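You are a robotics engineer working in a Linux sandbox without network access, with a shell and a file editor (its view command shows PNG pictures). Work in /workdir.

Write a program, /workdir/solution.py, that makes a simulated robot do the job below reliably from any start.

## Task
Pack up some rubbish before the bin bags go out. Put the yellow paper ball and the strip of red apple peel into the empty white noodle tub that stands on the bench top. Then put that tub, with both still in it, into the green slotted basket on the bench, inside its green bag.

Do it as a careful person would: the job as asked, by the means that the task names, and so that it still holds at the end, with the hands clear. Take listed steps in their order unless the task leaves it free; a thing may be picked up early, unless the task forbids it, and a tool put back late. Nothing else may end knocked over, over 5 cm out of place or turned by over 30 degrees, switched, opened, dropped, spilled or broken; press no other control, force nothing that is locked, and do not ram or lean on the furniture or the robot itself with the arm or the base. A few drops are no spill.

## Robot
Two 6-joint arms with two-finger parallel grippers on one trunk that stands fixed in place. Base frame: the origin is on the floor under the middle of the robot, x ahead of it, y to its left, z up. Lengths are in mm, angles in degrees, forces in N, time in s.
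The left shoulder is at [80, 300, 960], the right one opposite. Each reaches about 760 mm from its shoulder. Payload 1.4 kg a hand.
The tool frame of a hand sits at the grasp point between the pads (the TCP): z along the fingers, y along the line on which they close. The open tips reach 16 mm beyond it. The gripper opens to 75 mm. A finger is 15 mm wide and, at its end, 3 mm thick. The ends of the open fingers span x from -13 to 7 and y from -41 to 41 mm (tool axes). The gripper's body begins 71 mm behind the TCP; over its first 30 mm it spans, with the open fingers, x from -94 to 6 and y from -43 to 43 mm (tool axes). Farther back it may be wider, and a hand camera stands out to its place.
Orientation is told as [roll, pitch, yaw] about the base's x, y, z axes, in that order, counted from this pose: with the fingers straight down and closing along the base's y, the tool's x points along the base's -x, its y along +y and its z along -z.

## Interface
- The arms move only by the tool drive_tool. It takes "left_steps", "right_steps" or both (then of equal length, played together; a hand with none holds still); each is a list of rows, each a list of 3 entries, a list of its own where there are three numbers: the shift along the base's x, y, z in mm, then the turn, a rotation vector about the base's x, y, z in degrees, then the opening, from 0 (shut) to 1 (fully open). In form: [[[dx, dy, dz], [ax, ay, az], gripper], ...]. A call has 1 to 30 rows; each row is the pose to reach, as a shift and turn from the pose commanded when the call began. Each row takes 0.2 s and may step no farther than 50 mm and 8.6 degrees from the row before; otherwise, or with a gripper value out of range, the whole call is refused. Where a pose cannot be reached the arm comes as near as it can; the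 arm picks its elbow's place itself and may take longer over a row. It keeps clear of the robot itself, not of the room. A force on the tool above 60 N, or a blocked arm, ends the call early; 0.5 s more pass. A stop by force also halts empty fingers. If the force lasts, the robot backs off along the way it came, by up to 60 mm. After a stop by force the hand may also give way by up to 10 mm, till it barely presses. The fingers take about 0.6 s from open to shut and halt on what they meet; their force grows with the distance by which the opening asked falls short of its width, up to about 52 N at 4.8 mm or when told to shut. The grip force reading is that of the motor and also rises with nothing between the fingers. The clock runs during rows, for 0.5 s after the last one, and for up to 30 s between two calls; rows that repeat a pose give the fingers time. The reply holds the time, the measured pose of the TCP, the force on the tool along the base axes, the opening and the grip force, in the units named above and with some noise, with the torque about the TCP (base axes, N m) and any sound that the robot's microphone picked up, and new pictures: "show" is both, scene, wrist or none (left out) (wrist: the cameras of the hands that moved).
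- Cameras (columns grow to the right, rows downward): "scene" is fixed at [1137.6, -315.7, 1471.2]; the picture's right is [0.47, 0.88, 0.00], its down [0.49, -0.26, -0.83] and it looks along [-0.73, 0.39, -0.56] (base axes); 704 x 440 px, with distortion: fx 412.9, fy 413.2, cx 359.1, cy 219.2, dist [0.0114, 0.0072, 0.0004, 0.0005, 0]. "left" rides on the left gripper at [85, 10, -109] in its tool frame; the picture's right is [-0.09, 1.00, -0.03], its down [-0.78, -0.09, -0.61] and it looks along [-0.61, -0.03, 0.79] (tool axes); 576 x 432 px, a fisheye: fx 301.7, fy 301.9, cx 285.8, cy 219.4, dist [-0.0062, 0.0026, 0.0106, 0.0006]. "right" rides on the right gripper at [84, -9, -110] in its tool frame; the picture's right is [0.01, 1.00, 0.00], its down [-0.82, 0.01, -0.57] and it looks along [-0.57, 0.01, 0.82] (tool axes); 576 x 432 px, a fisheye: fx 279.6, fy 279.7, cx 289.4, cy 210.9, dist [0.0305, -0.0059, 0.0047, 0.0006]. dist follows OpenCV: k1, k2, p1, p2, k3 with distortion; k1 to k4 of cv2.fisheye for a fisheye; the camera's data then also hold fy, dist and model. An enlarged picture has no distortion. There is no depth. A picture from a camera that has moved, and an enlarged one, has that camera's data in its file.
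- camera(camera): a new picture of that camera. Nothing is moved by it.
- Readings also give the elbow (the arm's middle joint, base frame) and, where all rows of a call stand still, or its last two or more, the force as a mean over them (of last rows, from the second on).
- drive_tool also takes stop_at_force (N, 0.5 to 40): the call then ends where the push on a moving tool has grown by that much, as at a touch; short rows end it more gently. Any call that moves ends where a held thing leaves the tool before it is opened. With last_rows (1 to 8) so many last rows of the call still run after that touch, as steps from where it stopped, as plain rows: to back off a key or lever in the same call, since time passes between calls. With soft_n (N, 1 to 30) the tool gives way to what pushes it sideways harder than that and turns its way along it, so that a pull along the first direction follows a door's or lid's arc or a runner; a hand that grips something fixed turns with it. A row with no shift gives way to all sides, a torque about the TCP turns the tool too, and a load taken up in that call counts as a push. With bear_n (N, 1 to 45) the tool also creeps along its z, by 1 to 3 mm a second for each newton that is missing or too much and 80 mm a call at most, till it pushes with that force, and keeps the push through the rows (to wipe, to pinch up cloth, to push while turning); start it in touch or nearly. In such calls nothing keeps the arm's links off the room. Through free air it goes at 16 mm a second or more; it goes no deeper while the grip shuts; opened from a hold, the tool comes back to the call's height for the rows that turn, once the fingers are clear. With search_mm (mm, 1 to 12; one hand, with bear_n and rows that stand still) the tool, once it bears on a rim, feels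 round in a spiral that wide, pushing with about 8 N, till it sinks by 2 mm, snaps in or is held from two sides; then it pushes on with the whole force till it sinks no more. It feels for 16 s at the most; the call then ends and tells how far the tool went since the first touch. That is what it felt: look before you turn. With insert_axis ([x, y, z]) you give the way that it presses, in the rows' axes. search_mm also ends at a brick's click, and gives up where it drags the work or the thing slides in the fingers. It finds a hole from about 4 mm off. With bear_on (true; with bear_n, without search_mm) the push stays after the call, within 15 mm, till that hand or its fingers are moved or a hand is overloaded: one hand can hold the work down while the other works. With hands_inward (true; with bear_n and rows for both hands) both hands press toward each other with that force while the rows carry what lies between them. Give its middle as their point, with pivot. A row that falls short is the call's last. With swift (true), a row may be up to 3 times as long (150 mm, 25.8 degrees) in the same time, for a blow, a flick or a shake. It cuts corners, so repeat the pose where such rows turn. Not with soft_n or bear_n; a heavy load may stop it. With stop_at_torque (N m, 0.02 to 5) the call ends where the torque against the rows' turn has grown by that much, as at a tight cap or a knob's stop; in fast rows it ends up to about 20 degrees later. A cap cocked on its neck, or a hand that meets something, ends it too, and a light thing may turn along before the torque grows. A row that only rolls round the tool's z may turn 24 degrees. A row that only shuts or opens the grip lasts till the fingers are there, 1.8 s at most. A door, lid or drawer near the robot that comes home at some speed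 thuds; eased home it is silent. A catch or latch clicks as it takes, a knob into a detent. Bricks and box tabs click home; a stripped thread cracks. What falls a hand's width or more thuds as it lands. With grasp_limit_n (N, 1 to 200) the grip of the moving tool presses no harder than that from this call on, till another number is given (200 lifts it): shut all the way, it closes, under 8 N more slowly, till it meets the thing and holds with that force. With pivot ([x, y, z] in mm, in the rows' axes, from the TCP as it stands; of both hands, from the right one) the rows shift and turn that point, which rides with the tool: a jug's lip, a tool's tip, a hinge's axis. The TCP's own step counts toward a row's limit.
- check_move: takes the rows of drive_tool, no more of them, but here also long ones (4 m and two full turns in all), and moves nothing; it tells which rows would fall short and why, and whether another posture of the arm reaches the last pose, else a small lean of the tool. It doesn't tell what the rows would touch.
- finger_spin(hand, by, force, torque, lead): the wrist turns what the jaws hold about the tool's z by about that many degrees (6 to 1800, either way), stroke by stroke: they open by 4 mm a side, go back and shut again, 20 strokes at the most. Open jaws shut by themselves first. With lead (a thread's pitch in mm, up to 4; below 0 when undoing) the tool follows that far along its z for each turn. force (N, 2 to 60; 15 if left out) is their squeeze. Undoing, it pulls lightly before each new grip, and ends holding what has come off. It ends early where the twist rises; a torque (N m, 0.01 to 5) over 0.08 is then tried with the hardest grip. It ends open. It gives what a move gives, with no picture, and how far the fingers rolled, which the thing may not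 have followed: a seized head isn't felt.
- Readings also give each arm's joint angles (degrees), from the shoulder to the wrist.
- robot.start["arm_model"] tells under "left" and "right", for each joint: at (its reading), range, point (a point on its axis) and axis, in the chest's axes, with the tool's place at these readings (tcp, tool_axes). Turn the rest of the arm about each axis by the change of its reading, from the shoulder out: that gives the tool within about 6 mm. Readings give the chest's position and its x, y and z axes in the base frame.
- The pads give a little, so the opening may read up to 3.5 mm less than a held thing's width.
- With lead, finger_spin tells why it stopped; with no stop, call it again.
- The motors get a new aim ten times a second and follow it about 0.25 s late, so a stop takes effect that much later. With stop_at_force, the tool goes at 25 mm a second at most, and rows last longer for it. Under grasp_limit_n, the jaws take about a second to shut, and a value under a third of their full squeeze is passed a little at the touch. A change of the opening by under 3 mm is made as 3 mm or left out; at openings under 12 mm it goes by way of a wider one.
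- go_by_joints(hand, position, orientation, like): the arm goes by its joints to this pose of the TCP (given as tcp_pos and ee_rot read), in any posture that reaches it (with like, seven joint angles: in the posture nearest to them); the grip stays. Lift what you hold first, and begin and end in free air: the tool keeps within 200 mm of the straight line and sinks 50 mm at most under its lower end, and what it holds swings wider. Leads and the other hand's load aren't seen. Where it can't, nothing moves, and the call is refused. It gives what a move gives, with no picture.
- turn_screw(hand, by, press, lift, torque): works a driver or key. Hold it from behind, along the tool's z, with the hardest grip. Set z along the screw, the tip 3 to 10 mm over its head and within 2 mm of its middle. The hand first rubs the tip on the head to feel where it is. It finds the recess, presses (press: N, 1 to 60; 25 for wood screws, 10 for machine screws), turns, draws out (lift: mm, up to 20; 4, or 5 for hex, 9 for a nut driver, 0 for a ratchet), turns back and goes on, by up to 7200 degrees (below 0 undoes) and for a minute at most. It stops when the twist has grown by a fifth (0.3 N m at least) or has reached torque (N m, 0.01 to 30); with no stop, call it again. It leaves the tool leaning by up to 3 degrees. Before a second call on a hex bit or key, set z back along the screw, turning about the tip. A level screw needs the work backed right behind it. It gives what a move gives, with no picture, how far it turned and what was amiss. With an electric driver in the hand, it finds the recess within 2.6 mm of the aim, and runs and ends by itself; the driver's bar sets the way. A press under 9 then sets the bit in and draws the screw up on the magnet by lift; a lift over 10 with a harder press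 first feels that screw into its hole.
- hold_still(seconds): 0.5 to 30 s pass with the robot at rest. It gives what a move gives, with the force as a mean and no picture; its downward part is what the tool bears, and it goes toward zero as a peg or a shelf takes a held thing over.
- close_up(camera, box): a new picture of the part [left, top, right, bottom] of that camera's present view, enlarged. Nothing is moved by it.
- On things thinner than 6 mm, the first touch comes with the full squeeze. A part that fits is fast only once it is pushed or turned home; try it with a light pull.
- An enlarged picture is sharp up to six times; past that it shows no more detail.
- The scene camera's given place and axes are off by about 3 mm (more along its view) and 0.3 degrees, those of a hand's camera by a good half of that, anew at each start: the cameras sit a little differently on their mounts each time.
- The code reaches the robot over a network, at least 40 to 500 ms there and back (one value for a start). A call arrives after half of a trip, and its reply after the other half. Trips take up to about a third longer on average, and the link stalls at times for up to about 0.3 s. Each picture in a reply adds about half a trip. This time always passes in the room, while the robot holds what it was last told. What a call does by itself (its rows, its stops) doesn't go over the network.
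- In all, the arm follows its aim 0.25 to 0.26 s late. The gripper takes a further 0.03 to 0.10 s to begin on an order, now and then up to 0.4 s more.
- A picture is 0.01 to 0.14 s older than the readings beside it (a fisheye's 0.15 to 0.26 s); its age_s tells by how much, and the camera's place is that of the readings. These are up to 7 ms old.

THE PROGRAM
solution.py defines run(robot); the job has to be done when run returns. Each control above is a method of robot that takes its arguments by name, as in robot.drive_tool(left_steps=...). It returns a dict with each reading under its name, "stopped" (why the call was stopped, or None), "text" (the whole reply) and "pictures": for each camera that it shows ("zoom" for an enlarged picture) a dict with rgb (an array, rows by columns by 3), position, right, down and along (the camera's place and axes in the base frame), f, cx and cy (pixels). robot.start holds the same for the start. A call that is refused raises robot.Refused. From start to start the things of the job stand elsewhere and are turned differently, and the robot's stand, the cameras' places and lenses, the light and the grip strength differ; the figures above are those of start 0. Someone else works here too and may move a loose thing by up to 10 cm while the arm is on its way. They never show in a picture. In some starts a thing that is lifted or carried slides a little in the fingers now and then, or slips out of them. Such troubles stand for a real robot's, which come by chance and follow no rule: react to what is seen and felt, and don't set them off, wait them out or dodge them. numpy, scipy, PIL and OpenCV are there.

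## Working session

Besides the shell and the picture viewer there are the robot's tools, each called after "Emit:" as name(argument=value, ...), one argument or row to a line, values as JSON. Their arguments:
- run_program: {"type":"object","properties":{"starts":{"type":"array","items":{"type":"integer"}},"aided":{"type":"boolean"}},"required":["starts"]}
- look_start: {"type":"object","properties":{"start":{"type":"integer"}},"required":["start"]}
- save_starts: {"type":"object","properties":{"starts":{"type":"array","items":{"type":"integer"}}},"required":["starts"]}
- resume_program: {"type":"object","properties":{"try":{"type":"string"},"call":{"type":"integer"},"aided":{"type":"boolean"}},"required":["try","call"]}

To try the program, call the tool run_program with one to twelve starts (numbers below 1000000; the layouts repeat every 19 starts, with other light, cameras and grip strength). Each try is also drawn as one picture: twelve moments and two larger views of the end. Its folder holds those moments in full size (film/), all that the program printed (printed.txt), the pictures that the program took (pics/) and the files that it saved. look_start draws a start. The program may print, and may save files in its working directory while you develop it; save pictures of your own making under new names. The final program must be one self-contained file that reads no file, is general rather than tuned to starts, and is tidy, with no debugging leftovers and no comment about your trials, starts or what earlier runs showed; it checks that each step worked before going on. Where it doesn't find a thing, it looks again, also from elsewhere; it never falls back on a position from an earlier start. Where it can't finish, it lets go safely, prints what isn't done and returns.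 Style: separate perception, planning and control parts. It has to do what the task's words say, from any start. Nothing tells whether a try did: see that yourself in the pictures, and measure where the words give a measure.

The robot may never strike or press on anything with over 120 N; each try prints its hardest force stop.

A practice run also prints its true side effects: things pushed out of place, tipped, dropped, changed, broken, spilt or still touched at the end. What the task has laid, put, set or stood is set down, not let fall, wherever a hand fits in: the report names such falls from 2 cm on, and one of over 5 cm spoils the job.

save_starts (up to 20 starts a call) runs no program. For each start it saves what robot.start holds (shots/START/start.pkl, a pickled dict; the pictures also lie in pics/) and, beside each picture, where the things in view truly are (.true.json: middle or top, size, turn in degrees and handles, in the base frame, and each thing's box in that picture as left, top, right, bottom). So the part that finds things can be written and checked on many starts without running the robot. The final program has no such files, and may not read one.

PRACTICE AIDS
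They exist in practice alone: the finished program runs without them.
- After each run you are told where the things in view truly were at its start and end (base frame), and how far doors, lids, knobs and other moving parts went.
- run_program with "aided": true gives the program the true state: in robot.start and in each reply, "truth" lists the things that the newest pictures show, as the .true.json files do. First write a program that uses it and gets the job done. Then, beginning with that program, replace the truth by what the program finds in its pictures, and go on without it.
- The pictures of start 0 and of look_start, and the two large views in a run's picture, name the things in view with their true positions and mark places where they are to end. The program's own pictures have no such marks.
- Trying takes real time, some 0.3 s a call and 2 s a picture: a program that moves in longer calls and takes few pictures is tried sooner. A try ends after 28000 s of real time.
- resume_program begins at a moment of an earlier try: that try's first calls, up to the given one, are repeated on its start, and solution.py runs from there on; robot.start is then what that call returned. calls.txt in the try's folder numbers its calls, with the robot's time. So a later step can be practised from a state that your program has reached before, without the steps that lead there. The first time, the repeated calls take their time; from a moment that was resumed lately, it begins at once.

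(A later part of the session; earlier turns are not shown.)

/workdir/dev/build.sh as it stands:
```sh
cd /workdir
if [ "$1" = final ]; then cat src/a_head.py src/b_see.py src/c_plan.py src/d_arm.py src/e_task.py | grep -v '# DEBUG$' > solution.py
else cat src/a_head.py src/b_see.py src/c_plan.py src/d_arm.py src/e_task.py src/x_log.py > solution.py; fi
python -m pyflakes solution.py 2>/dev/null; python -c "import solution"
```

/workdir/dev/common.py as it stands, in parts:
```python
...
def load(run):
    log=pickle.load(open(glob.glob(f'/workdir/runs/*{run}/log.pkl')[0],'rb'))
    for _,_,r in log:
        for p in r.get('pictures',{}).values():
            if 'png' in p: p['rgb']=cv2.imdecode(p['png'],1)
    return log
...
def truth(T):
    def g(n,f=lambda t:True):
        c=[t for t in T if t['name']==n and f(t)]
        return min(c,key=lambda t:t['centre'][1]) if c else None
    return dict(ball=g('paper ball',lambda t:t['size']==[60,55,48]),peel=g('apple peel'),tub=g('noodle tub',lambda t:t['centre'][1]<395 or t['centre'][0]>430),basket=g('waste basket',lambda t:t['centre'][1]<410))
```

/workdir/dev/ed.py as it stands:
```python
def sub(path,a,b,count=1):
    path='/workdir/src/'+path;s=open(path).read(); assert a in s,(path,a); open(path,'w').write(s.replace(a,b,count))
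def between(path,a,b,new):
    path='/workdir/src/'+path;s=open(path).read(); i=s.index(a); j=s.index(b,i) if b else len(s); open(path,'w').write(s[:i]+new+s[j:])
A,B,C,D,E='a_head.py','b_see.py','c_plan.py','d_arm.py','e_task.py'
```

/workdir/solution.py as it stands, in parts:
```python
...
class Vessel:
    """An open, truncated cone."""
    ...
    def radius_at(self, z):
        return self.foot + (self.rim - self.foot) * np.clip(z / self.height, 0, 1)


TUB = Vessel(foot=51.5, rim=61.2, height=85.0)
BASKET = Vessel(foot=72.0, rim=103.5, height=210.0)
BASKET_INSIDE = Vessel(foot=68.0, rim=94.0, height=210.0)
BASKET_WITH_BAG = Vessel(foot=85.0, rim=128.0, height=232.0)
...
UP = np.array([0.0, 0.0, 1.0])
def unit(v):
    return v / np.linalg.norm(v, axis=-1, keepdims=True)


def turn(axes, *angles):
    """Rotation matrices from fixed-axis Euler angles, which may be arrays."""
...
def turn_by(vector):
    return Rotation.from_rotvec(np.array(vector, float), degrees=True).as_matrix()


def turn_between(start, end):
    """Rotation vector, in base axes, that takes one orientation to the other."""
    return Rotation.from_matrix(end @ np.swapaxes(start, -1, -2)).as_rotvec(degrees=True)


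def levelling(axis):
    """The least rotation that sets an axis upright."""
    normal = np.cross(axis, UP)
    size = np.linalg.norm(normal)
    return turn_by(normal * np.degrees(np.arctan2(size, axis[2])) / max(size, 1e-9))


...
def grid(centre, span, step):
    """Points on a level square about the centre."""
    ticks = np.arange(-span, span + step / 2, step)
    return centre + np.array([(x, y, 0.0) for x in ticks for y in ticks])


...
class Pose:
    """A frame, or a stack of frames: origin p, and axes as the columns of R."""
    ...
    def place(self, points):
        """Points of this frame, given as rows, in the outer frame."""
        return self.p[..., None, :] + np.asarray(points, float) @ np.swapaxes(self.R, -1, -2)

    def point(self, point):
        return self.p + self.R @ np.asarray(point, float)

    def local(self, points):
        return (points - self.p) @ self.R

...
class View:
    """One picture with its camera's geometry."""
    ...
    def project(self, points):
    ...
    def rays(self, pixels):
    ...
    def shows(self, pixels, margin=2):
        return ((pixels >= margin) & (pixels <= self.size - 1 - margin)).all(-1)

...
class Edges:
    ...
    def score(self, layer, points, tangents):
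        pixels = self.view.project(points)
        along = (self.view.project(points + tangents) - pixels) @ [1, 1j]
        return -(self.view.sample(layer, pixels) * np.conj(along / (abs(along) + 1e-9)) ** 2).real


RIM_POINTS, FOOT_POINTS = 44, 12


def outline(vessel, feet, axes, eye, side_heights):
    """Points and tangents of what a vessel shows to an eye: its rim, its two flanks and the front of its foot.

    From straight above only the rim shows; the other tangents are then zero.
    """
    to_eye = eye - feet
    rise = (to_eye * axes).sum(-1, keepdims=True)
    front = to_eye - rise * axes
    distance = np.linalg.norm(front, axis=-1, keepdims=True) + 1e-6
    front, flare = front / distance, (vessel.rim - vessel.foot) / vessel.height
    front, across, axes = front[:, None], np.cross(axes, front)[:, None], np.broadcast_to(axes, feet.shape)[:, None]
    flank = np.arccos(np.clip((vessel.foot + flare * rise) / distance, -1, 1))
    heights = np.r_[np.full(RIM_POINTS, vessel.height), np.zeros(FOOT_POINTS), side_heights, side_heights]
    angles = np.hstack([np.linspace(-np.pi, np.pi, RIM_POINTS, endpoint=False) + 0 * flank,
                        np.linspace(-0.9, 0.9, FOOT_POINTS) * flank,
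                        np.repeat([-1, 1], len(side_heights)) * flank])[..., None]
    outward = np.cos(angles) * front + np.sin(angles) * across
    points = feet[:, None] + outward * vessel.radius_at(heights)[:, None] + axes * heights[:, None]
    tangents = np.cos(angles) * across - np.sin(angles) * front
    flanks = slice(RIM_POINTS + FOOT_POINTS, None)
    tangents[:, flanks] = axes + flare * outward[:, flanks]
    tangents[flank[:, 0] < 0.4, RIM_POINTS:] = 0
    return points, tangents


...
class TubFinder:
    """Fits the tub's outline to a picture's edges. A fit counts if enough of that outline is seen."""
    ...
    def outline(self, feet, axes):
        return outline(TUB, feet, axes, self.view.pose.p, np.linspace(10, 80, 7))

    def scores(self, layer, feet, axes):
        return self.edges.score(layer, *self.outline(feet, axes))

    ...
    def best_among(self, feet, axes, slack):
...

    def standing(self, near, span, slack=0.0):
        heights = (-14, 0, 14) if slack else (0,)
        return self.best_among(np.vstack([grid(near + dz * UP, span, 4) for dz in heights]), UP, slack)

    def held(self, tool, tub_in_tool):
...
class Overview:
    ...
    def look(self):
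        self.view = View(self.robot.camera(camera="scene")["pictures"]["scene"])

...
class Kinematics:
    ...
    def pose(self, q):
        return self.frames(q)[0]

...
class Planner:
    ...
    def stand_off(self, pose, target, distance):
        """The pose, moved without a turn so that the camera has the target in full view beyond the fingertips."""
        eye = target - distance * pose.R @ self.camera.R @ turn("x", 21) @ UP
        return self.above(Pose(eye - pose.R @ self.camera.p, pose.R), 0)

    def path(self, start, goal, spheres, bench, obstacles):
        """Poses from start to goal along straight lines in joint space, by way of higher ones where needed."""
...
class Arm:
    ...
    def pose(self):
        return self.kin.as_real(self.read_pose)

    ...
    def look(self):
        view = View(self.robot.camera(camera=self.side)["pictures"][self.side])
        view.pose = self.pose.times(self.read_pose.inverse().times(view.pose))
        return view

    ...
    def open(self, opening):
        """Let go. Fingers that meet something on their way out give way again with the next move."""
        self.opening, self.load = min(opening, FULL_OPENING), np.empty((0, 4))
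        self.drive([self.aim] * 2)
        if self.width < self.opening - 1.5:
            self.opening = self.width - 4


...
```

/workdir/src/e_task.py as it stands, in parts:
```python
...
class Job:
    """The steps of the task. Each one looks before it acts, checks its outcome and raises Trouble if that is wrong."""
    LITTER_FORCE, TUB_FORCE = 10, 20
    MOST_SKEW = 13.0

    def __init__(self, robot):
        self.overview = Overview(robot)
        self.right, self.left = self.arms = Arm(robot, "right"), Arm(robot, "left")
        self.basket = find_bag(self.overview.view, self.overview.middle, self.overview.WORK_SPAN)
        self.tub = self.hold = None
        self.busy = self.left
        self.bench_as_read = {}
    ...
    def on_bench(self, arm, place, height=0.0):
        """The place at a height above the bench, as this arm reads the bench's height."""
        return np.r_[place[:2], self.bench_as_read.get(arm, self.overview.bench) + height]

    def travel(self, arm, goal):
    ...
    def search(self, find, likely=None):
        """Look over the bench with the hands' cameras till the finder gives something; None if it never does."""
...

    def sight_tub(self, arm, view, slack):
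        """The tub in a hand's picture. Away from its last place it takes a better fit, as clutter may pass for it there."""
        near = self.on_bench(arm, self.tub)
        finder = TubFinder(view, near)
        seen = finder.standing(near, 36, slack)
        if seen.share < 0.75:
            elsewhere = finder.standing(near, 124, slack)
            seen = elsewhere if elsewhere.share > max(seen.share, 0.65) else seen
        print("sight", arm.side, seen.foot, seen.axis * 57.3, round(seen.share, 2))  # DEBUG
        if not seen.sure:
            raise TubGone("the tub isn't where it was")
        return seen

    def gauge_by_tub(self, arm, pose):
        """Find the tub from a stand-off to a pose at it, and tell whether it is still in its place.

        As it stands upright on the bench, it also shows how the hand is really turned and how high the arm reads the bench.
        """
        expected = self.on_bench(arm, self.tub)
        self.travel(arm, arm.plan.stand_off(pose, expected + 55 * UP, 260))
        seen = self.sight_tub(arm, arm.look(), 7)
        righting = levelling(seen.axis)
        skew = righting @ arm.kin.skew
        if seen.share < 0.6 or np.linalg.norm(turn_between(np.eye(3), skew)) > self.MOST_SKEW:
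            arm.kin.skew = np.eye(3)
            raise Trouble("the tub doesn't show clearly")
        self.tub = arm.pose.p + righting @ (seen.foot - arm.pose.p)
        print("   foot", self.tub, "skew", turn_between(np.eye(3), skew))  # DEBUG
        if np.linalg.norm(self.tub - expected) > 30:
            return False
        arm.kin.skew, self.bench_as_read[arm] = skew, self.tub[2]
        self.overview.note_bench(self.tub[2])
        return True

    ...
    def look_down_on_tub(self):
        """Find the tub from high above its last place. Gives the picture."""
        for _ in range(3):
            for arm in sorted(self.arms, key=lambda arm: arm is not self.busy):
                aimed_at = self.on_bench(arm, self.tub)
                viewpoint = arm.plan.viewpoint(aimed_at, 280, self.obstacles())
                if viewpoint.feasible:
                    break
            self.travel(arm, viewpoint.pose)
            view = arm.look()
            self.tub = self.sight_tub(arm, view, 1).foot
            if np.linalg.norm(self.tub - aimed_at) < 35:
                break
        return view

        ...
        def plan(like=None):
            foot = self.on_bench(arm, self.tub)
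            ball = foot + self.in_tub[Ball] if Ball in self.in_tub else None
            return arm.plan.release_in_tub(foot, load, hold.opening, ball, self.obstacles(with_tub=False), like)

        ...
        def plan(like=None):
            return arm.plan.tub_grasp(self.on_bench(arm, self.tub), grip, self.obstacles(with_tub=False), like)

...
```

View /workdir/view/a.png

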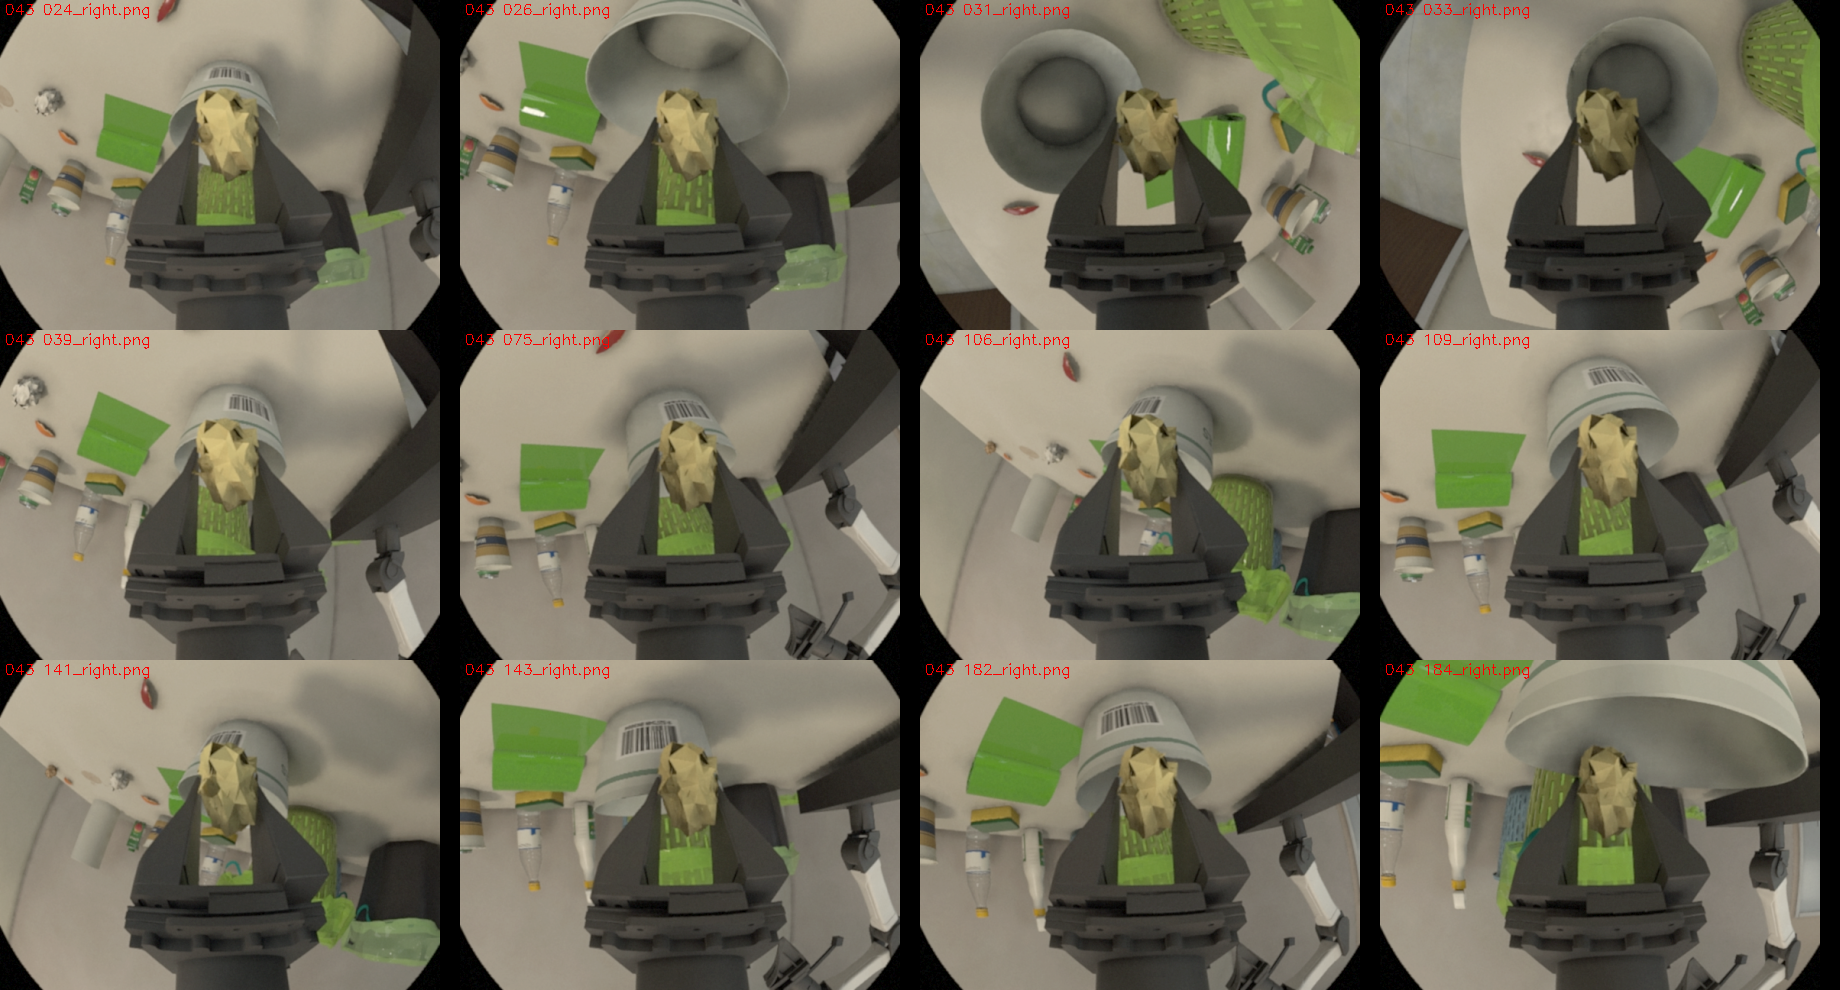

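```bash
cd /workdir && cat dev/common.py | head -40; cat runs/043_start128870/pics/000_right.json | head -c 700; echo; cat > dev/mount.py <<'X'
from common import *
import re,pickle
import solution as S
rows={}
for d in sorted(glob.glob('runs/*')):
    if not os.path.exists(d+'/log.pkl') or not os.path.exists(d+'/out.txt'): continue
    n=int(d.split('start')[1].split('_')[0]) if d.split('start')[1].split('_')[0].isdigit() else -1
    if int(d[5:8])<18: continue
    try: log=pickle.load(open(d+'/log.pkl','rb'))
    except Exception: continue
    st=log[0][2];o=[]
    if 'right' not in st.get('pictures',{}) or 'left' not in st['pictures']: continue
    for side in('right','left'):
        p=dict(st['pictures'][side]);p['rgb']=np.zeros((432,576,3));v=S.View(p)
        T=S.Pose(np.array(st[side+'_tcp_pos']),S.turn('xyz',*st[side+'_ee_rot'])@S.FINGERS_DOWN)
        l=v.pose.local(T.point([0,0,16]));top=v.rays([v.centre[0],0])@v.pose.R
        o+=[np.degrees(np.arctan2(-l[1],l[2])),np.degrees(np.arctan2(-top[1],top[2]))]
    t=open(d+'/out.txt').read()
    g=re.findall(r'sight (\w+) \[[^\]]*\] \[[^\]]*\] ([\d.]+)\n\s+foot \[[^\]]*\] skew \[([^\]]*)\]',t)
    g=[(a[0],float(b),round(float(np.linalg.norm(np.array(c.split(),float))),1)) for a,b,c in g]
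    rows[n]=(o,g,t.count("show clearly"))
A=np.array([r[0] for r in rows.values()]);print(len(A));print(np.percentile(A,[0,5,25,50,75,95,100],axis=0).round(1))
for n,(o,g,c) in sorted(rows.items(),key=lambda kv:kv[1][1][0][1] if kv[1][1] else 9)[:22]: print(n,np.round(o,0),g[:5],c)
F=np.array([r[1][0][1:] for r in rows.values() if r[1]]);print(np.percentile(F,[0,5,25,50,75,95,100],axis=0).round(2))
X
python dev/mount.py
```

```text
import sys;sys.path.insert(0,'/workdir')
import pickle,numpy as np,cv2,glob,json
np.set_printoptions(precision=1,suppress=True,linewidth=200)
def load(run):
    log=pickle.load(open(glob.glob(f'/workdir/runs/*{run}/log.pkl')[0],'rb'))
    for _,_,r in log:
        for p in r.get('pictures',{}).values():
            if 'png' in p: p['rgb']=cv2.imdecode(p['png'],1)
    return log
def shot(s):
    d=pickle.load(open(f'/workdir/shots/{s}/start.pkl','rb'));T=[]
    for c in('scene','right','left'): T+=json.load(open(f'/workdir/shots/{s}/pics/000_{c}.true.json'))['things']
    return d,truth(T)
def truth(T):
    def g(n,f=lambda t:True):
        c=[t for t in T if t['name']==n and f(t)]
        return min(c,key=lambda t:t['centre'][1]) if c else None
    return dict(ball=g('paper ball',lambda t:t['size']==[60,55,48]),peel=g('apple peel'),tub=g('noodle tub',lambda t:t['centre'][1]<395 or t['centre'][0]>430),basket=g('waste basket',lambda t:t['centre'][1]<410))
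{"position": [318.4, -310.5, 988.8], "right": [-0.0276, 0.9991, 0.0341], "down": [0.7448, -0.0022, 0.6674], "along": [0.6668, 0.0437, -0.744], "f": 288.3, "cx": 293.6, "cy": 211.2, "fy": 288.4, "dist": [-0.0224, 0.0071, 0.0092, -0.0], "model": "fisheye", "age_s": 0.198}Traceback (most recent call last):
  File "/workdir/dev/mount.py", line 6, in <module>
    if not os.path.exists(d+'/log.pkl') or not os.path.exists(d+'/out.txt'): continue
           ^^
NameError: name 'os' is not defined. Did you forget to import 'os'?
```

```bash
cd /workdir && sed -i 's/^import re,pickle/import re,pickle,os/' dev/mount.py && python dev/mount.py
```

```text
77
[[-1.9 36.4 -1.8 36.6]
 [-0.6 37.1 -0.7 38. ]
 [ 1.7 39.   2.4 39.4]
 [ 4.1 40.4  4.9 40.8]
 [ 6.8 42.4  6.6 42.4]
 [ 8.6 43.8  8.2 44.1]
 [ 9.4 45.2 10.4 45. ]]
85 [ 9. 37.  6. 42.] [('r', 0.69, 6.6), ('r', 0.94, 5.9), ('l', 0.91, 1.3)] 0
128870 [ 9. 42.  5. 38.] [('r', 0.71, 9.4), ('r', 0.63, 4.7), ('r', 0.67, 7.8), ('r', 0.63, 8.2)] 5
19 [ 3. 37.  0. 39.] [('r', 0.77, 6.3), ('r', 0.87, 1.2), ('r', 0.83, 2.9), ('l', 1.0, 0.9)] 0
22 [ 4. 40.  1. 38.] [('r', 0.79, 7.3), ('r', 0.93, 2.5), ('r', 0.96, 2.6), ('l', 0.93, 5.4), ('l', 1.0, 5.1)] 0
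110 [ 7. 43. -1. 42.] [('r', 0.8, 2.2), ('r', 0.89, 3.9), ('l', 0.99, 2.3)] 0
88 [ 4. 42.  4. 39.] [('r', 0.81, 7.1), ('r', 0.87, 8.7), ('r', 0.96, 7.0), ('r', 0.96, 6.4), ('l', 0.91, 2.2)] 0
30 [ 2. 39.  1. 39.] [('r', 0.81, 5.2), ('r', 0.96, 2.7), ('l', 1.0, 2.9), ('l', 0.97, 0.6)] 0
36 [ 6. 45. -1. 38.] [('r', 0.81, 2.2), ('r', 0.93, 2.2), ('l', 0.97, 1.4), ('l', 1.0, 0.6)] 0
49 [ 5. 39.  0. 41.] [('r', 0.81, 3.5), ('r', 0.89, 2.8), ('l', 0.99, 3.1)] 0
448327 [ 8. 38.  8. 38.] [('r', 0.81, 0.9), ('r', 0.86, 2.1), ('l', 0.87, 4.9)] 0
87 [ 4. 41.  4. 40.] [('r', 0.83, 3.3), ('r', 0.99, 3.3), ('l', 0.97, 3.3)] 0
101 [ 9. 45.  6. 38.] [('r', 0.83, 1.9), ('r', 0.87, 0.3), ('l', 0.96, 3.2)] 0
102 [ 8. 39.  4. 41.] [('r', 0.83, 1.3), ('r', 0.9, 1.8), ('l', 0.97, 1.3)] 0
107 [-0. 42.  6. 44.] [('r', 0.83, 6.8), ('r', 0.89, 7.3), ('r', 0.89, 7.7), ('l', 0.96, 4.3)] 0
54 [ 7. 40.  7. 44.] [('r', 0.83, 2.4), ('r', 0.89, 7.1), ('l', 0.97, 4.4), ('l', 0.91, 5.2)] 0
95 [ 7. 39.  6. 42.] [('r', 0.84, 0.5), ('r', 0.91, 2.1), ('l', 0.96, 1.2)] 0
724985 [ 8. 40.  5. 43.] [('r', 0.84, 0.9), ('r', 0.91, 1.2), ('l', 0.97, 4.7)] 0
60 [ 8. 39.  5. 40.] [('r', 0.84, 0.4), ('r', 0.96, 2.6), ('l', 0.97, 3.0)] 0
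91 [ 5. 39.  7. 43.] [('r', 0.86, 3.3), ('r', 0.91, 3.6), ('l', 0.96, 1.3)] 0
92 [ 9. 42.  8. 42.] [('r', 0.86, 3.0), ('r', 0.89, 1.7), ('l', 1.0, 4.7)] 0
96 [ 7. 42.  8. 40.] [('r', 0.86, 3.7), ('r', 0.89, 3.1), ('l', 0.99, 5.0)] 0
776839 [ 8. 43.  5. 40.] [('r', 0.86, 3.5), ('r', 0.93, 0.6), ('l', 0.94, 0.9)] 0
[[0.7 0.2]
 [0.8 0.6]
 [0.9 1.1]
 [0.9 2.4]
 [1.  3.5]
 [1.  6.9]
 [1.  9.7]]
```

```bash
cd /workdir && cat > dev/truecam.py <<'X'
from common import *
import solution as S
from scipy.optimize import least_squares
log=load(sys.argv[1]);side=sys.argv[2]
for i,(n,k,r) in enumerate(log):
    if n!='camera' or side not in r['pictures'] or i>int(sys.argv[3]): continue
    v=S.View(r['pictures'][side]);T=r['truth']
    if isinstance(T,dict): T=T.get(side,T); T=T.get('things',T) if isinstance(T,dict) else T
    P=[];U=[]
    for t in T:
        b=t.get('box') or t.get('boxes',{}).get(side)
        if isinstance(b,dict): b=b.get(side)
        if b is None: continue
        b=np.array(b,float)
        if b[0]<3 or b[1]<3 or b[2]>572 or b[3]>428 or max(t['size'])>125: continue
        P.append(t['centre']);U.append((b[:2]+b[2:])/2)
    if len(P)<4: print(i,'few',len(P)); continue
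    P=np.array(P,float);U=np.array(U);tcp=np.array(r[side+'_tcp_pos']);p0=v.pose
    def res(x):
        R=S.turn_by(x[:3]);v.pose=S.Pose(tcp+x[3:]+R@(p0.p-tcp),R@p0.R)
        return np.r_[(v.project(P)-U).ravel(),x[3:]*0.03]
    s=least_squares(res,np.zeros(6),loss='soft_l1',f_scale=2)
    print(i,len(P),'tcp',tcp.round(),r[side+'_ee_rot'],'skew',s.x[:3],'shift',s.x[3:],'rms',np.sqrt(np.mean(s.fun**2)).round(1))
X
python - <<'X'
import sys;sys.path.insert(0,'dev')
from common import *
log=load('043_start128870');T=log[20][2]['truth'];print(type(T),str(T)[:500])
X
python dev/truecam.py 043_start128870 right 160
```

```text
<class 'list'> [{'name': 'paper ball', 'centre': [366.0, -31.0, 934.0], 'size': [60.0, 55.0, 48.0], 'yaw': -71.0, 'tilt': 18, 'foot_top_z': [899.0, 968.0]}, {'name': 'noodle tub', 'centre': [407.0, 55.0, 810.0], 'size': [124.0, 121.0, 85.0], 'yaw': -142.0, 'tilt': 0, 'foot_top_z': [767.0, 853.0]}, {'name': 'apple peel', 'centre': [422.0, -84.0, 773.0], 'size': [50.0, 15.0, 11.0], 'yaw': -147.0, 'tilt': 0, 'foot_top_z': [767.0, 779.0]}, {'name': 'waste basket', 'centre': [471.0, 264.0, 873.0], 'size': [207.0, 2
10 few 0
12 few 0
14 few 0
16 few 0
20 few 0
22 few 0
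25 few 0
27 few 0
29 few 0
31 few 0
47 few 0
49 few 0
51 few 0
53 few 0
56 few 0
60 few 0
76 few 0
78 few 0
80 few 0
82 few 0
86 few 0
88 few 0
106 few 0
108 few 0
110 few 0
112 few 0
116 few 0
118 few 0
137 few 0
139 few 0
141 few 0
143 few 0
147 few 0
149 few 0
151 few 0
153 few 0
155 few 0
158 few 0
160 few 0
```

```bash
cd /workdir && cat > dev/wide.py <<'X'
from common import *
import solution as S,time
log=load('043_start128870');ims=[]
for i in (20,22,31,60,86,88,116,118):
    r=log[i][2];v=S.View(r['pictures']['right']);t=truth(r['truth'])['tub'];near=np.array(t['centre'])-[0,0,43]
    f=S.TubFinder(v,near);t0=time.time()
    feet=[];axes=[]
    for a in(-12,-8,-4,0,4,8,12):
        R=S.turn_by(a*v.pose.R[:,0]);g=S.grid(near,36,4);feet.append(v.pose.p+(g-v.pose.p)@R.T);axes.append(np.tile(R[:,2],(len(g),1)))
    s=f.best_among(np.vstack(feet),np.vstack(axes),7);tcp=np.array(r['right_tcp_pos'])
    R=S.levelling(s.axis);b=truth(r['truth'])['ball']
    print(i,s.foot-near,'skew',S.turn_between(np.eye(3),R),round(s.share,2),'righted',tcp+R@(s.foot-tcp)-near,'tcp-ball',tcp-b['centre'],round(time.time()-t0,2))
    im=v.rgb[...,::-1].copy();P,_=f.outline(s.foot[None],s.axis[None])
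    for u in v.project(P[0]): cv2.circle(im,tuple(int(x) for x in np.rint(u)),1,(0,0,255),-1)
    ims.append(im[:240,130:460])
cv2.imwrite('view/a.png',np.vstack([np.hstack(ims[:4]),np.hstack(ims[4:])]))
X
python dev/wide.py
```

```text
Traceback (most recent call last):
  File "/workdir/dev/wide.py", line 10, in <module>
    s=f.best_among(np.vstack(feet),np.vstack(axes),7);tcp=np.array(r['right_tcp_pos'])
                                                                   ~^^^^^^^^^^^^^^^^^
KeyError: 'right_tcp_pos'
```

View /workdir/view/a.png

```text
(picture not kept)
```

```bash
cd /workdir && sed -i "s/tcp=np.array(r\['right_tcp_pos'\])/tcp=np.array(log[i-1][2]['right_tcp_pos'])/" dev/wide.py && python dev/wide.py
```

```text
20 [ 3.7 50.2 23.4] skew [-13.    4.7   0. ] 0.77 righted [-9.3 14.4  0.9] tcp-ball [-0.2 32.9  2.6] 0.22
22 [-0.1 39.9 16.7] skew [-7.6  3.1  0. ] 0.67 righted [-5.8 25.8 17.1] tcp-ball [-1.5 34.7 10.4] 0.22
31 [ 2.5 44.8 35.8] skew [-12.    3.6   0. ] 0.6 righted [-5.9 16.9 13.4] tcp-ball [ 0.  31.7 10. ] 0.22
60 [-16.6  75.9  64.5] skew [-19.9   1.7   0. ] 0.46 righted [-19.4  42.3  14.6] tcp-ball [ 2.  26.5  4.3] 0.21
86 [-10.9  47.2  19.9] skew [-7.3  2.9  0. ] 0.69 righted [-17.1  31.3   8.6] tcp-ball [-2.8 31.5  6.8] 0.22
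88 [14.7 33.4 17.6] skew [-6.8  5.8  0. ] 0.81 righted [ 2.5 19.1 10.4] tcp-ball [ 7.2 30.1  6.4] 0.22
116 [-3.4 49.8 21.6] skew [-11.2   9.2   0. ] 0.74 righted [-24.6  24.1  -4.5] tcp-ball [-2.8 33.1  9.3] 0.22
118 [11.8 50.7  7.4] skew [-2.5  6.6  0. ] 0.54 righted [-1.  45.9 -1.8] tcp-ball [ 0.7 28.3 18.9] 0.22
```

```bash
cd /workdir && sed -n '/def sight_tub/,/def look_down_on_tub/p' src/e_task.py | grep -n "DEBUG"; cd dev && python - <<'X'
from ed import *
sub(B,'''    def standing(self, near, span, slack=0.0):
        heights = (-14, 0, 14) if slack else (0,)
        return self.best_among(np.vstack([grid(near + dz * UP, span, 4) for dz in heights]), UP, slack)
''','''    def standing(self, near, span, slack=0.0, nods=(0,)):
        """The tub about a place on the bench. Nods are angles by which the camera may really look higher or lower."""
        camera, heights = self.view.pose, (-14, 0, 14) if slack else (0,)
        feet = np.vstack([grid(near + dz * UP, span, 4) for dz in heights])
        nodded = Pose(camera.p, turn_by(np.outer(nods, camera.R[:, 0])))
        return self.best_among(np.vstack(nodded.place(feet - camera.p)), np.repeat(nodded.R @ UP, len(feet), 0), slack)
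''')
sub(C,'''        """The pose, moved without a turn so that the camera has the target in full view beyond the fingertips."""
        eye = target - distance * pose.R @ self.camera.R @ turn("x", 21) @ UP
''','''        """The pose, moved without a turn so that the target shows midway between the fingertips and the picture's edge."""
        sight = unit(unit(16 * UP - self.camera.p) + self.camera.R @ turn("x", 40) @ UP)
        eye = target - distance * pose.R @ sight
''')
sub(E,'def sight_tub(self, arm, view, slack):','def sight_tub(self, arm, view, slack, nods=(0,)):')
sub(E,'finder.standing(near, 36, slack)','finder.standing(near, 36, slack, nods)')
sub(E,'finder.standing(near, 124, slack)','finder.standing(near, 124, slack, nods)')
sub(E,'''        expected = self.on_bench(arm, self.tub)
        self.travel(arm, arm.plan.stand_off(pose, expected + 55 * UP, 260))
        seen = self.sight_tub(arm, arm.look(), 7)
''','''        expected, seen = self.on_bench(arm, self.tub), self.frame_tub(arm, pose)
''')
sub(E,'''    def gauge_by_tub(self, arm, pose):
''','''    def frame_tub(self, arm, pose):
        """Look at the tub from a stand-off to a pose at it. If part of it is hidden, aim again at where it shows."""
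        aimed_at, sightings = self.on_bench(arm, self.tub), []
        for _ in range(3):
            self.travel(arm, arm.plan.stand_off(pose, aimed_at + 55 * UP, 260))
            seen = self.sight_tub(arm, arm.look(), 7, nods=(-7, 0, 7))
            if seen.share > 0.8 or np.linalg.norm(seen.foot - aimed_at) < 15:
                break
            aimed_at = seen.foot
        return seen

    def gauge_by_tub(self, arm, pose):
'''.replace("aimed_at, sightings = self.on_bench(arm, self.tub), []","aimed_at = self.on_bench(arm, self.tub)"))
sub(E,'MOST_SKEW = 13.0','MOST_SKEW = 15.0')
X
cd .. && sh dev/build.sh && cat > dev/regauge.py <<'X'
from common import *
import solution as S,re,os
from multiprocessing import Pool
def one(d):
    out=[]
    t=open(d+'/out.txt').read()
    log=pickle.load(open(d+'/log.pkl','rb'))
    m0=re.search(r'survey \[([^\]]*)\]',t)
    for side in('right',):
        m=re.search(r'#(\d+)[^\n]*\nsight '+side+r' \[[^\]]*\] \[[^\]]*\] ([\d.]+)\n\s+foot',t)
        if not m or not m0: continue
        i=int(m[1])+1
        if log[i][0]!='camera': continue
        p=log[i][2]['pictures'][side];p['rgb']=cv2.imdecode(p['png'],1);v=S.View(p)
        near=np.array(m0[1].split(),float);f=S.TubFinder(v,near)
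        a=f.standing(near,36,7);b=f.standing(near,36,7,(-7,0,7))
        out.append((d[5:],round(a.share,2),round(b.share,2),round(float(np.linalg.norm(a.foot+85*a.axis-b.foot-85*b.axis)),1),round(float(np.degrees(np.linalg.norm(a.axis-b.axis))),1)))
    return out
ds=[d for d in sorted(glob.glob('runs/*')) if os.path.exists(d+'/log.pkl') and os.path.exists(d+'/out.txt') and int(d[5:8])>=18]
with Pool(4) as P: R=sum(P.map(one,ds),[])
print(len(R))
for r in R:
    if abs(r[1]-r[2])>0.04 or r[3]>2.5 or r[4]>1.5: print(*r)
X
python dev/regauge.py
```

```text
9:        print("sight", arm.side, seen.foot, seen.axis * 57.3, round(seen.share, 2))  # DEBUG
28:        print("   foot", self.tub, "skew", turn_between(np.eye(3), skew))  # DEBUG
46:                print("FAULT-HANDLED tub gone")  # DEBUG
51:            print("   shift", shift)  # DEBUG
97
018_start85 0.69 0.84 6.6 6.1
018_start88 0.87 0.83 1.5 2.7
019_start101 0.79 0.77 5.5 10.6
024_start22 0.79 0.77 5.6 6.5
024_start34 0.83 0.87 0.8 0.6
027_start107 0.83 0.86 2.3 2.2
029_start54 0.83 0.81 4.5 14.6
033_start49 0.81 0.81 2.9 2.5
043_start128870 0.74 0.71 28.2 5.1
```

```bash
cd /workdir && cat > dev/regauge2.py <<'X'
from common import *
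import solution as S,re,os
ims=[]
for d in ('018_start85','019_start101','024_start22','029_start54','043_start128870'):
    d='runs/'+d;t=open(d+'/out.txt').read();log=pickle.load(open(d+'/log.pkl','rb'))
    m0=re.search(r'survey \[([^\]]*)\]',t);m=re.search(r'#(\d+)[^\n]*\nsight right \[[^\]]*\] \[[^\]]*\] ([\d.]+)\n\s+foot',t)
    i=int(m[1])+1;p=log[i][2]['pictures']['right'];p['rgb']=cv2.imdecode(p['png'],1);v=S.View(p)
    near=np.array(m0[1].split(),float);f=S.TubFinder(v,near);im=v.rgb[...,::-1].copy()
    print(d,'view from vertical',np.degrees(np.arccos(S.unit(v.pose.p-near-[0,0,85])[2])).round(),m[0].split('\n')[1])
    for s,c in((f.standing(near,36,7),(0,0,255)),(f.standing(near,36,7,(-7,0,7)),(255,0,0))):
        P,T=f.outline(s.foot[None],s.axis[None]);print('  ',s.foot-near,s.axis*57.3,round(s.share,2),round(float(f.scores(f.fine,s.foot[None],s.axis[None]).mean()),3))
        for u,tt in zip(v.project(P[0]),T[0]):
            if tt.any(): cv2.circle(im,tuple(int(x) for x in np.rint(u)),1,c,-1)
    ims.append(im[:220,160:430])
cv2.imwrite('view/a.png',np.hstack(ims))
X
python dev/regauge2.py
```

```text
runs/018_start85 view from vertical 57.0 sight right [455.4  22.5 780.5] [-3.4 -5.6 56.9] 0.69
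   [15.6 20.  13.6] [-3.4 -5.6 56.9] 0.69 0.332
   [15.5 23.2 13.8] [ -6.6 -10.7  55.9] 0.84 0.364
runs/019_start101 view from vertical 57.0 sight right [496.1  66.1 765.7] [ 1.8  0.7 57.3] 0.83
   [ 3.  -8.8  8.9] [-0.2  2.7 57.2] 0.79 0.386
   [16.9 -9.   5.2] [-10.7   2.5  56.2] 0.77 0.395
runs/024_start22 view from vertical 60.0 sight right [435.9  29.1 759. ] [-1.4 -7.2 56.8] 0.79
   [ 8.  17.7 -9.6] [-1.2 -6.7 56.9] 0.79 0.373
   [ 7.  12.6 -6.6] [-0.2 -0.3 57.3] 0.77 0.402
runs/029_start54 view from vertical 38.0 sight right [469.5 -76.5 749.6] [-1.7  1.7 57.2] 0.83
   [ 6.5 -2.8  6.1] [-1.9  2.1 57.2] 0.83 0.371
   [ 1.7 21.  11.2] [  1.7 -12.   56. ] 0.81 0.38
runs/043_start128870 view from vertical 50.0 sight right [416.1 112.3 765.7] [-5.4 -7.7 56.5] 0.71
   [15.4 50.   2.2] [-5.5 -7.8 56.5] 0.74 0.322
   [ 9.9 42.4 26.9] [ -4.7 -12.8  55.7] 0.71 0.328
```

View /workdir/view/a.png

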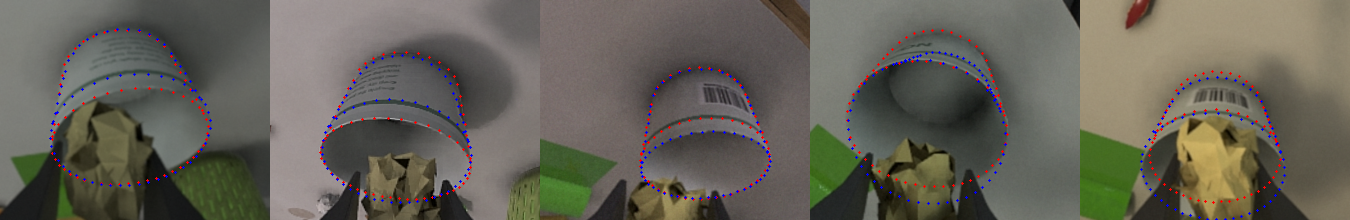

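```bash
cd /workdir && cat > dev/stripe.py <<'X'
from common import *
import solution as S,re,os
from multiprocessing import Pool
def views(d):
    t=open(d+'/out.txt').read();log=pickle.load(open(d+'/log.pkl','rb'))
    for m in re.finditer(r'#(\d+)[^\n]*\nsight (\w+) \[([^\]]*)\] \[[^\]]*\] ([\d.]+)\n\s+foot',t):
        i=int(m[1])+1
        if log[i][0]!='camera': continue
        p=log[i][2]['pictures'][m[2]];p['rgb']=cv2.imdecode(p['png'],1)
        yield i,S.View(p),np.array(m[3].split(),float)
def one(d):
    out=[]
    for i,v,near in views(d):
        f=S.TubFinder(v,near);s=f.standing(near,36,7)
        if s.share<0.92: continue
        to=v.pose.p-s.foot;front=S.unit(to-(to@s.axis)*s.axis);ac=np.cross(s.axis,front)
        if S.unit(to)@s.axis>0.82: continue
        a=np.linspace(-1,1,25)[:,None];o=np.cos(a)*front+np.sin(a)*ac;tg=np.cos(a)*ac-np.sin(a)*front
        out.append([f.edges.score(f.fine,s.foot+o*S.TUB.radius_at(h)+s.axis*h,tg).mean() for h in range(40,90)])
    return out
if __name__=='__main__':
    ds=[d for d in sorted(glob.glob('runs/*')) if os.path.exists(d+'/log.pkl') and os.path.exists(d+'/out.txt') and int(d[5:8])>=24]
    with Pool(4) as P: R=np.array(sum(P.map(one,ds),[]))
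    print(len(R));print({h:round(float(x),2) for h,x in zip(range(40,90),R.mean(0))})
X
python dev/stripe.py; head -30 dev/ev.py; ls shots | wc -l
```

```text
40
{40: 0.07, 41: 0.05, 42: 0.04, 43: 0.03, 44: 0.03, 45: 0.07, 46: 0.09, 47: 0.1, 48: 0.12, 49: 0.14, 50: 0.14, 51: 0.11, 52: 0.11, 53: 0.11, 54: 0.1, 55: 0.05, 56: 0.0, 57: -0.02, 58: -0.01, 59: 0.03, 60: 0.1, 61: 0.23, 62: 0.34, 63: 0.43, 64: 0.45, 65: 0.45, 66: 0.41, 67: 0.4, 68: 0.45, 69: 0.47, 70: 0.44, 71: 0.33, 72: 0.13, 73: -0.03, 74: -0.07, 75: -0.04, 76: -0.01, 77: -0.01, 78: -0.01, 79: 0.03, 80: 0.1, 81: 0.21, 82: 0.33, 83: 0.48, 84: 0.59, 85: 0.63, 86: 0.6, 87: 0.42, 88: 0.14, 89: -0.05}
# events from aided logs: truth changes
from common import *
import re
for d in sorted(sum([glob.glob(f'runs/{a}*') if 'start' not in a else glob.glob(f'runs/{a}') for a in sys.argv[1:]],[])):
    log=pickle.load(open(d+'/log.pkl','rb'));prev={};print('==',d);w={'left':75,'right':75};ev=[]
    b=truth(log[0][2]['truth'])['tub']['foot_top_z'][0]
    for i,(n,k,r) in enumerate(log):
        T=truth(r.get('truth',[]));s=''
        for nm in('ball','peel','tub','basket'):
            if not T[nm]: continue
            c=np.array(T[nm]['centre'])
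            if nm in prev and np.linalg.norm(c-prev[nm])>3.5:
                dl=c-prev[nm]
                if not(nm!='tub' and T['tub'] and np.linalg.norm(dl-(T['tub']['centre']-prev['tub']))<0.5*np.linalg.norm(dl)) and not(np.linalg.norm(dl)>30 and n=='drive_tool' and any(np.linalg.norm(dl-k[h][-1][0])<0.5*np.linalg.norm(dl) for h in k if 'steps' in h)):
                    s+=f' {nm}{dl.astype(int).tolist()}h{int(c[2]-b)}t{T[nm]["tilt"]}'.replace(', ',',')
            prev[nm]=c
        if s: ev.append(f'#{i}'+(f"w{r[('left' if 'left_steps' in k else 'right')+'_gripper_width']:.0f}" if n=='drive_tool' else '')+s)
    print(' | '.join(ev))
    for l in open(d+'/out.txt'):
        if 'Setback' in l or 'Error' in l: print('   ',l.strip()[:150])
60
```

```bash
cd /workdir/dev && python - <<'X'
from ed import *
sub(A,'''TUB = Vessel(foot=51.5, rim=61.2, height=85.0)
''','''TUB = Vessel(foot=51.5, rim=61.2, height=85.0)
TUB_STRIPE = 66.5
''')
sub(B,'RIM_POINTS, FOOT_POINTS = 44, 12','RIM_POINTS, FRONT_POINTS = 44, 12')
sub(B,'''def outline(vessel, feet, axes, eye, side_heights):
    """Points and tangents of what a vessel shows to an eye: its rim, its two flanks and the front of its foot.
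''','''def outline(vessel, feet, axes, eye, side_heights, front_heights=(0,)):
    """Points and tangents of what a vessel shows to an eye: its rim, its two flanks and level lines on its front.
''')
sub(B,'np.zeros(FOOT_POINTS), side_heights','np.repeat(front_heights, FRONT_POINTS), side_heights')
sub(B,'np.linspace(-0.9, 0.9, FOOT_POINTS) * flank','np.tile(np.linspace(-0.9, 0.9, FRONT_POINTS), len(front_heights)) * flank')
sub(B,'slice(RIM_POINTS + FOOT_POINTS, None)','slice(-2 * len(side_heights), None)')
sub(B,'''        return outline(TUB, feet, axes, self.view.pose.p, np.linspace(10, 80, 7))
''','''        """The printed stripe belongs to it, so that it can't pass for the rim."""
        return outline(TUB, feet, axes, self.view.pose.p, np.linspace(10, 80, 7), (0, TUB_STRIPE))
''')
X
cd .. && sh dev/build.sh && grep -n FOOT_POINTS solution.py; cat > dev/regauge3.py <<'X'
from common import *
import solution as S,re,os
sys.path.insert(0,'old');import final_042 as O
from multiprocessing import Pool
def one(d):
    out=[];t=open(d+'/out.txt').read();log=pickle.load(open(d+'/log.pkl','rb'))
    for m in re.finditer(r'#(\d+)[^\n]*\nsight (\w+) \[([^\]]*)\] \[[^\]]*\] ([\d.]+)\n\s+foot',t):
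        i=int(m[1])+1
        if log[i][0]!='camera': continue
        p=log[i][2]['pictures'][m[2]];p['rgb']=cv2.imdecode(p['png'],1);v=S.View(p)
        near=np.array(m[3].split(),float)+np.random.default_rng(i).uniform(-8,8,3)
        f=S.TubFinder(v,near);a=O.TubFinder(v,near).standing(near,36,7);b=f.standing(near,36,7,(-7,0,7))
        dd=float(np.degrees(np.linalg.norm(a.axis-b.axis)));im=None
        if dd>3:
            im=v.rgb[...,::-1].copy()
            for s,c in((a,(0,0,255)),(b,(255,0,0))):
                P,T=O.outline(O.TUB,s.foot[None],s.axis[None],v.pose.p,np.linspace(10,80,7))
                for u,tt in zip(v.project(P[0]),T[0]):
                    if tt.any(): cv2.circle(im,tuple(int(x) for x in np.rint(u)),1,c,-1)
            c=int(np.clip(v.project(b.foot)[0],120,456));im=im[:210,c-120:c+120].copy();cv2.putText(im,d[5:]+' '+str(i),(2,205),0,0.4,(0,255,255))
        out.append((d[5:],i,a.share,b.share,float(np.linalg.norm(a.foot+85*a.axis-b.foot-85*b.axis)),dd,im))
    return out
ds=[d for d in sorted(glob.glob('runs/*')) if os.path.exists(d+'/log.pkl') and os.path.exists(d+'/out.txt') and 18<=int(d[5:8])<=43]
with Pool(4) as P: R=sum(P.map(one,ds),[])
A=np.array([r[2:6] for r in R]);np.set_printoptions(precision=2);print(len(R));print(np.percentile(A,[0,2,10,50,90,98,100],axis=0))
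ims=[r[-1] for r in sorted(R,key=lambda r:-r[5]) if r[-1] is not None][:21];print(sum(A[:,3]>3))
while len(ims)%7: ims.append(0*ims[0])
cv2.imwrite('view/a.png',np.vstack([np.hstack(ims[i:i+7]) for i in range(0,len(ims),7)]))
X
python dev/regauge3.py
```

```text
324
[[ 0.5   0.48  0.05  0.01]
 [ 0.65  0.61  0.11  0.05]
 [ 0.84  0.85  0.26  0.12]
 [ 0.96  0.95  0.71  0.45]
 [ 0.99  0.99  2.54  1.87]
 [ 1.    1.   17.7   7.24]
 [ 1.    1.   58.6  16.8 ]]
15
```

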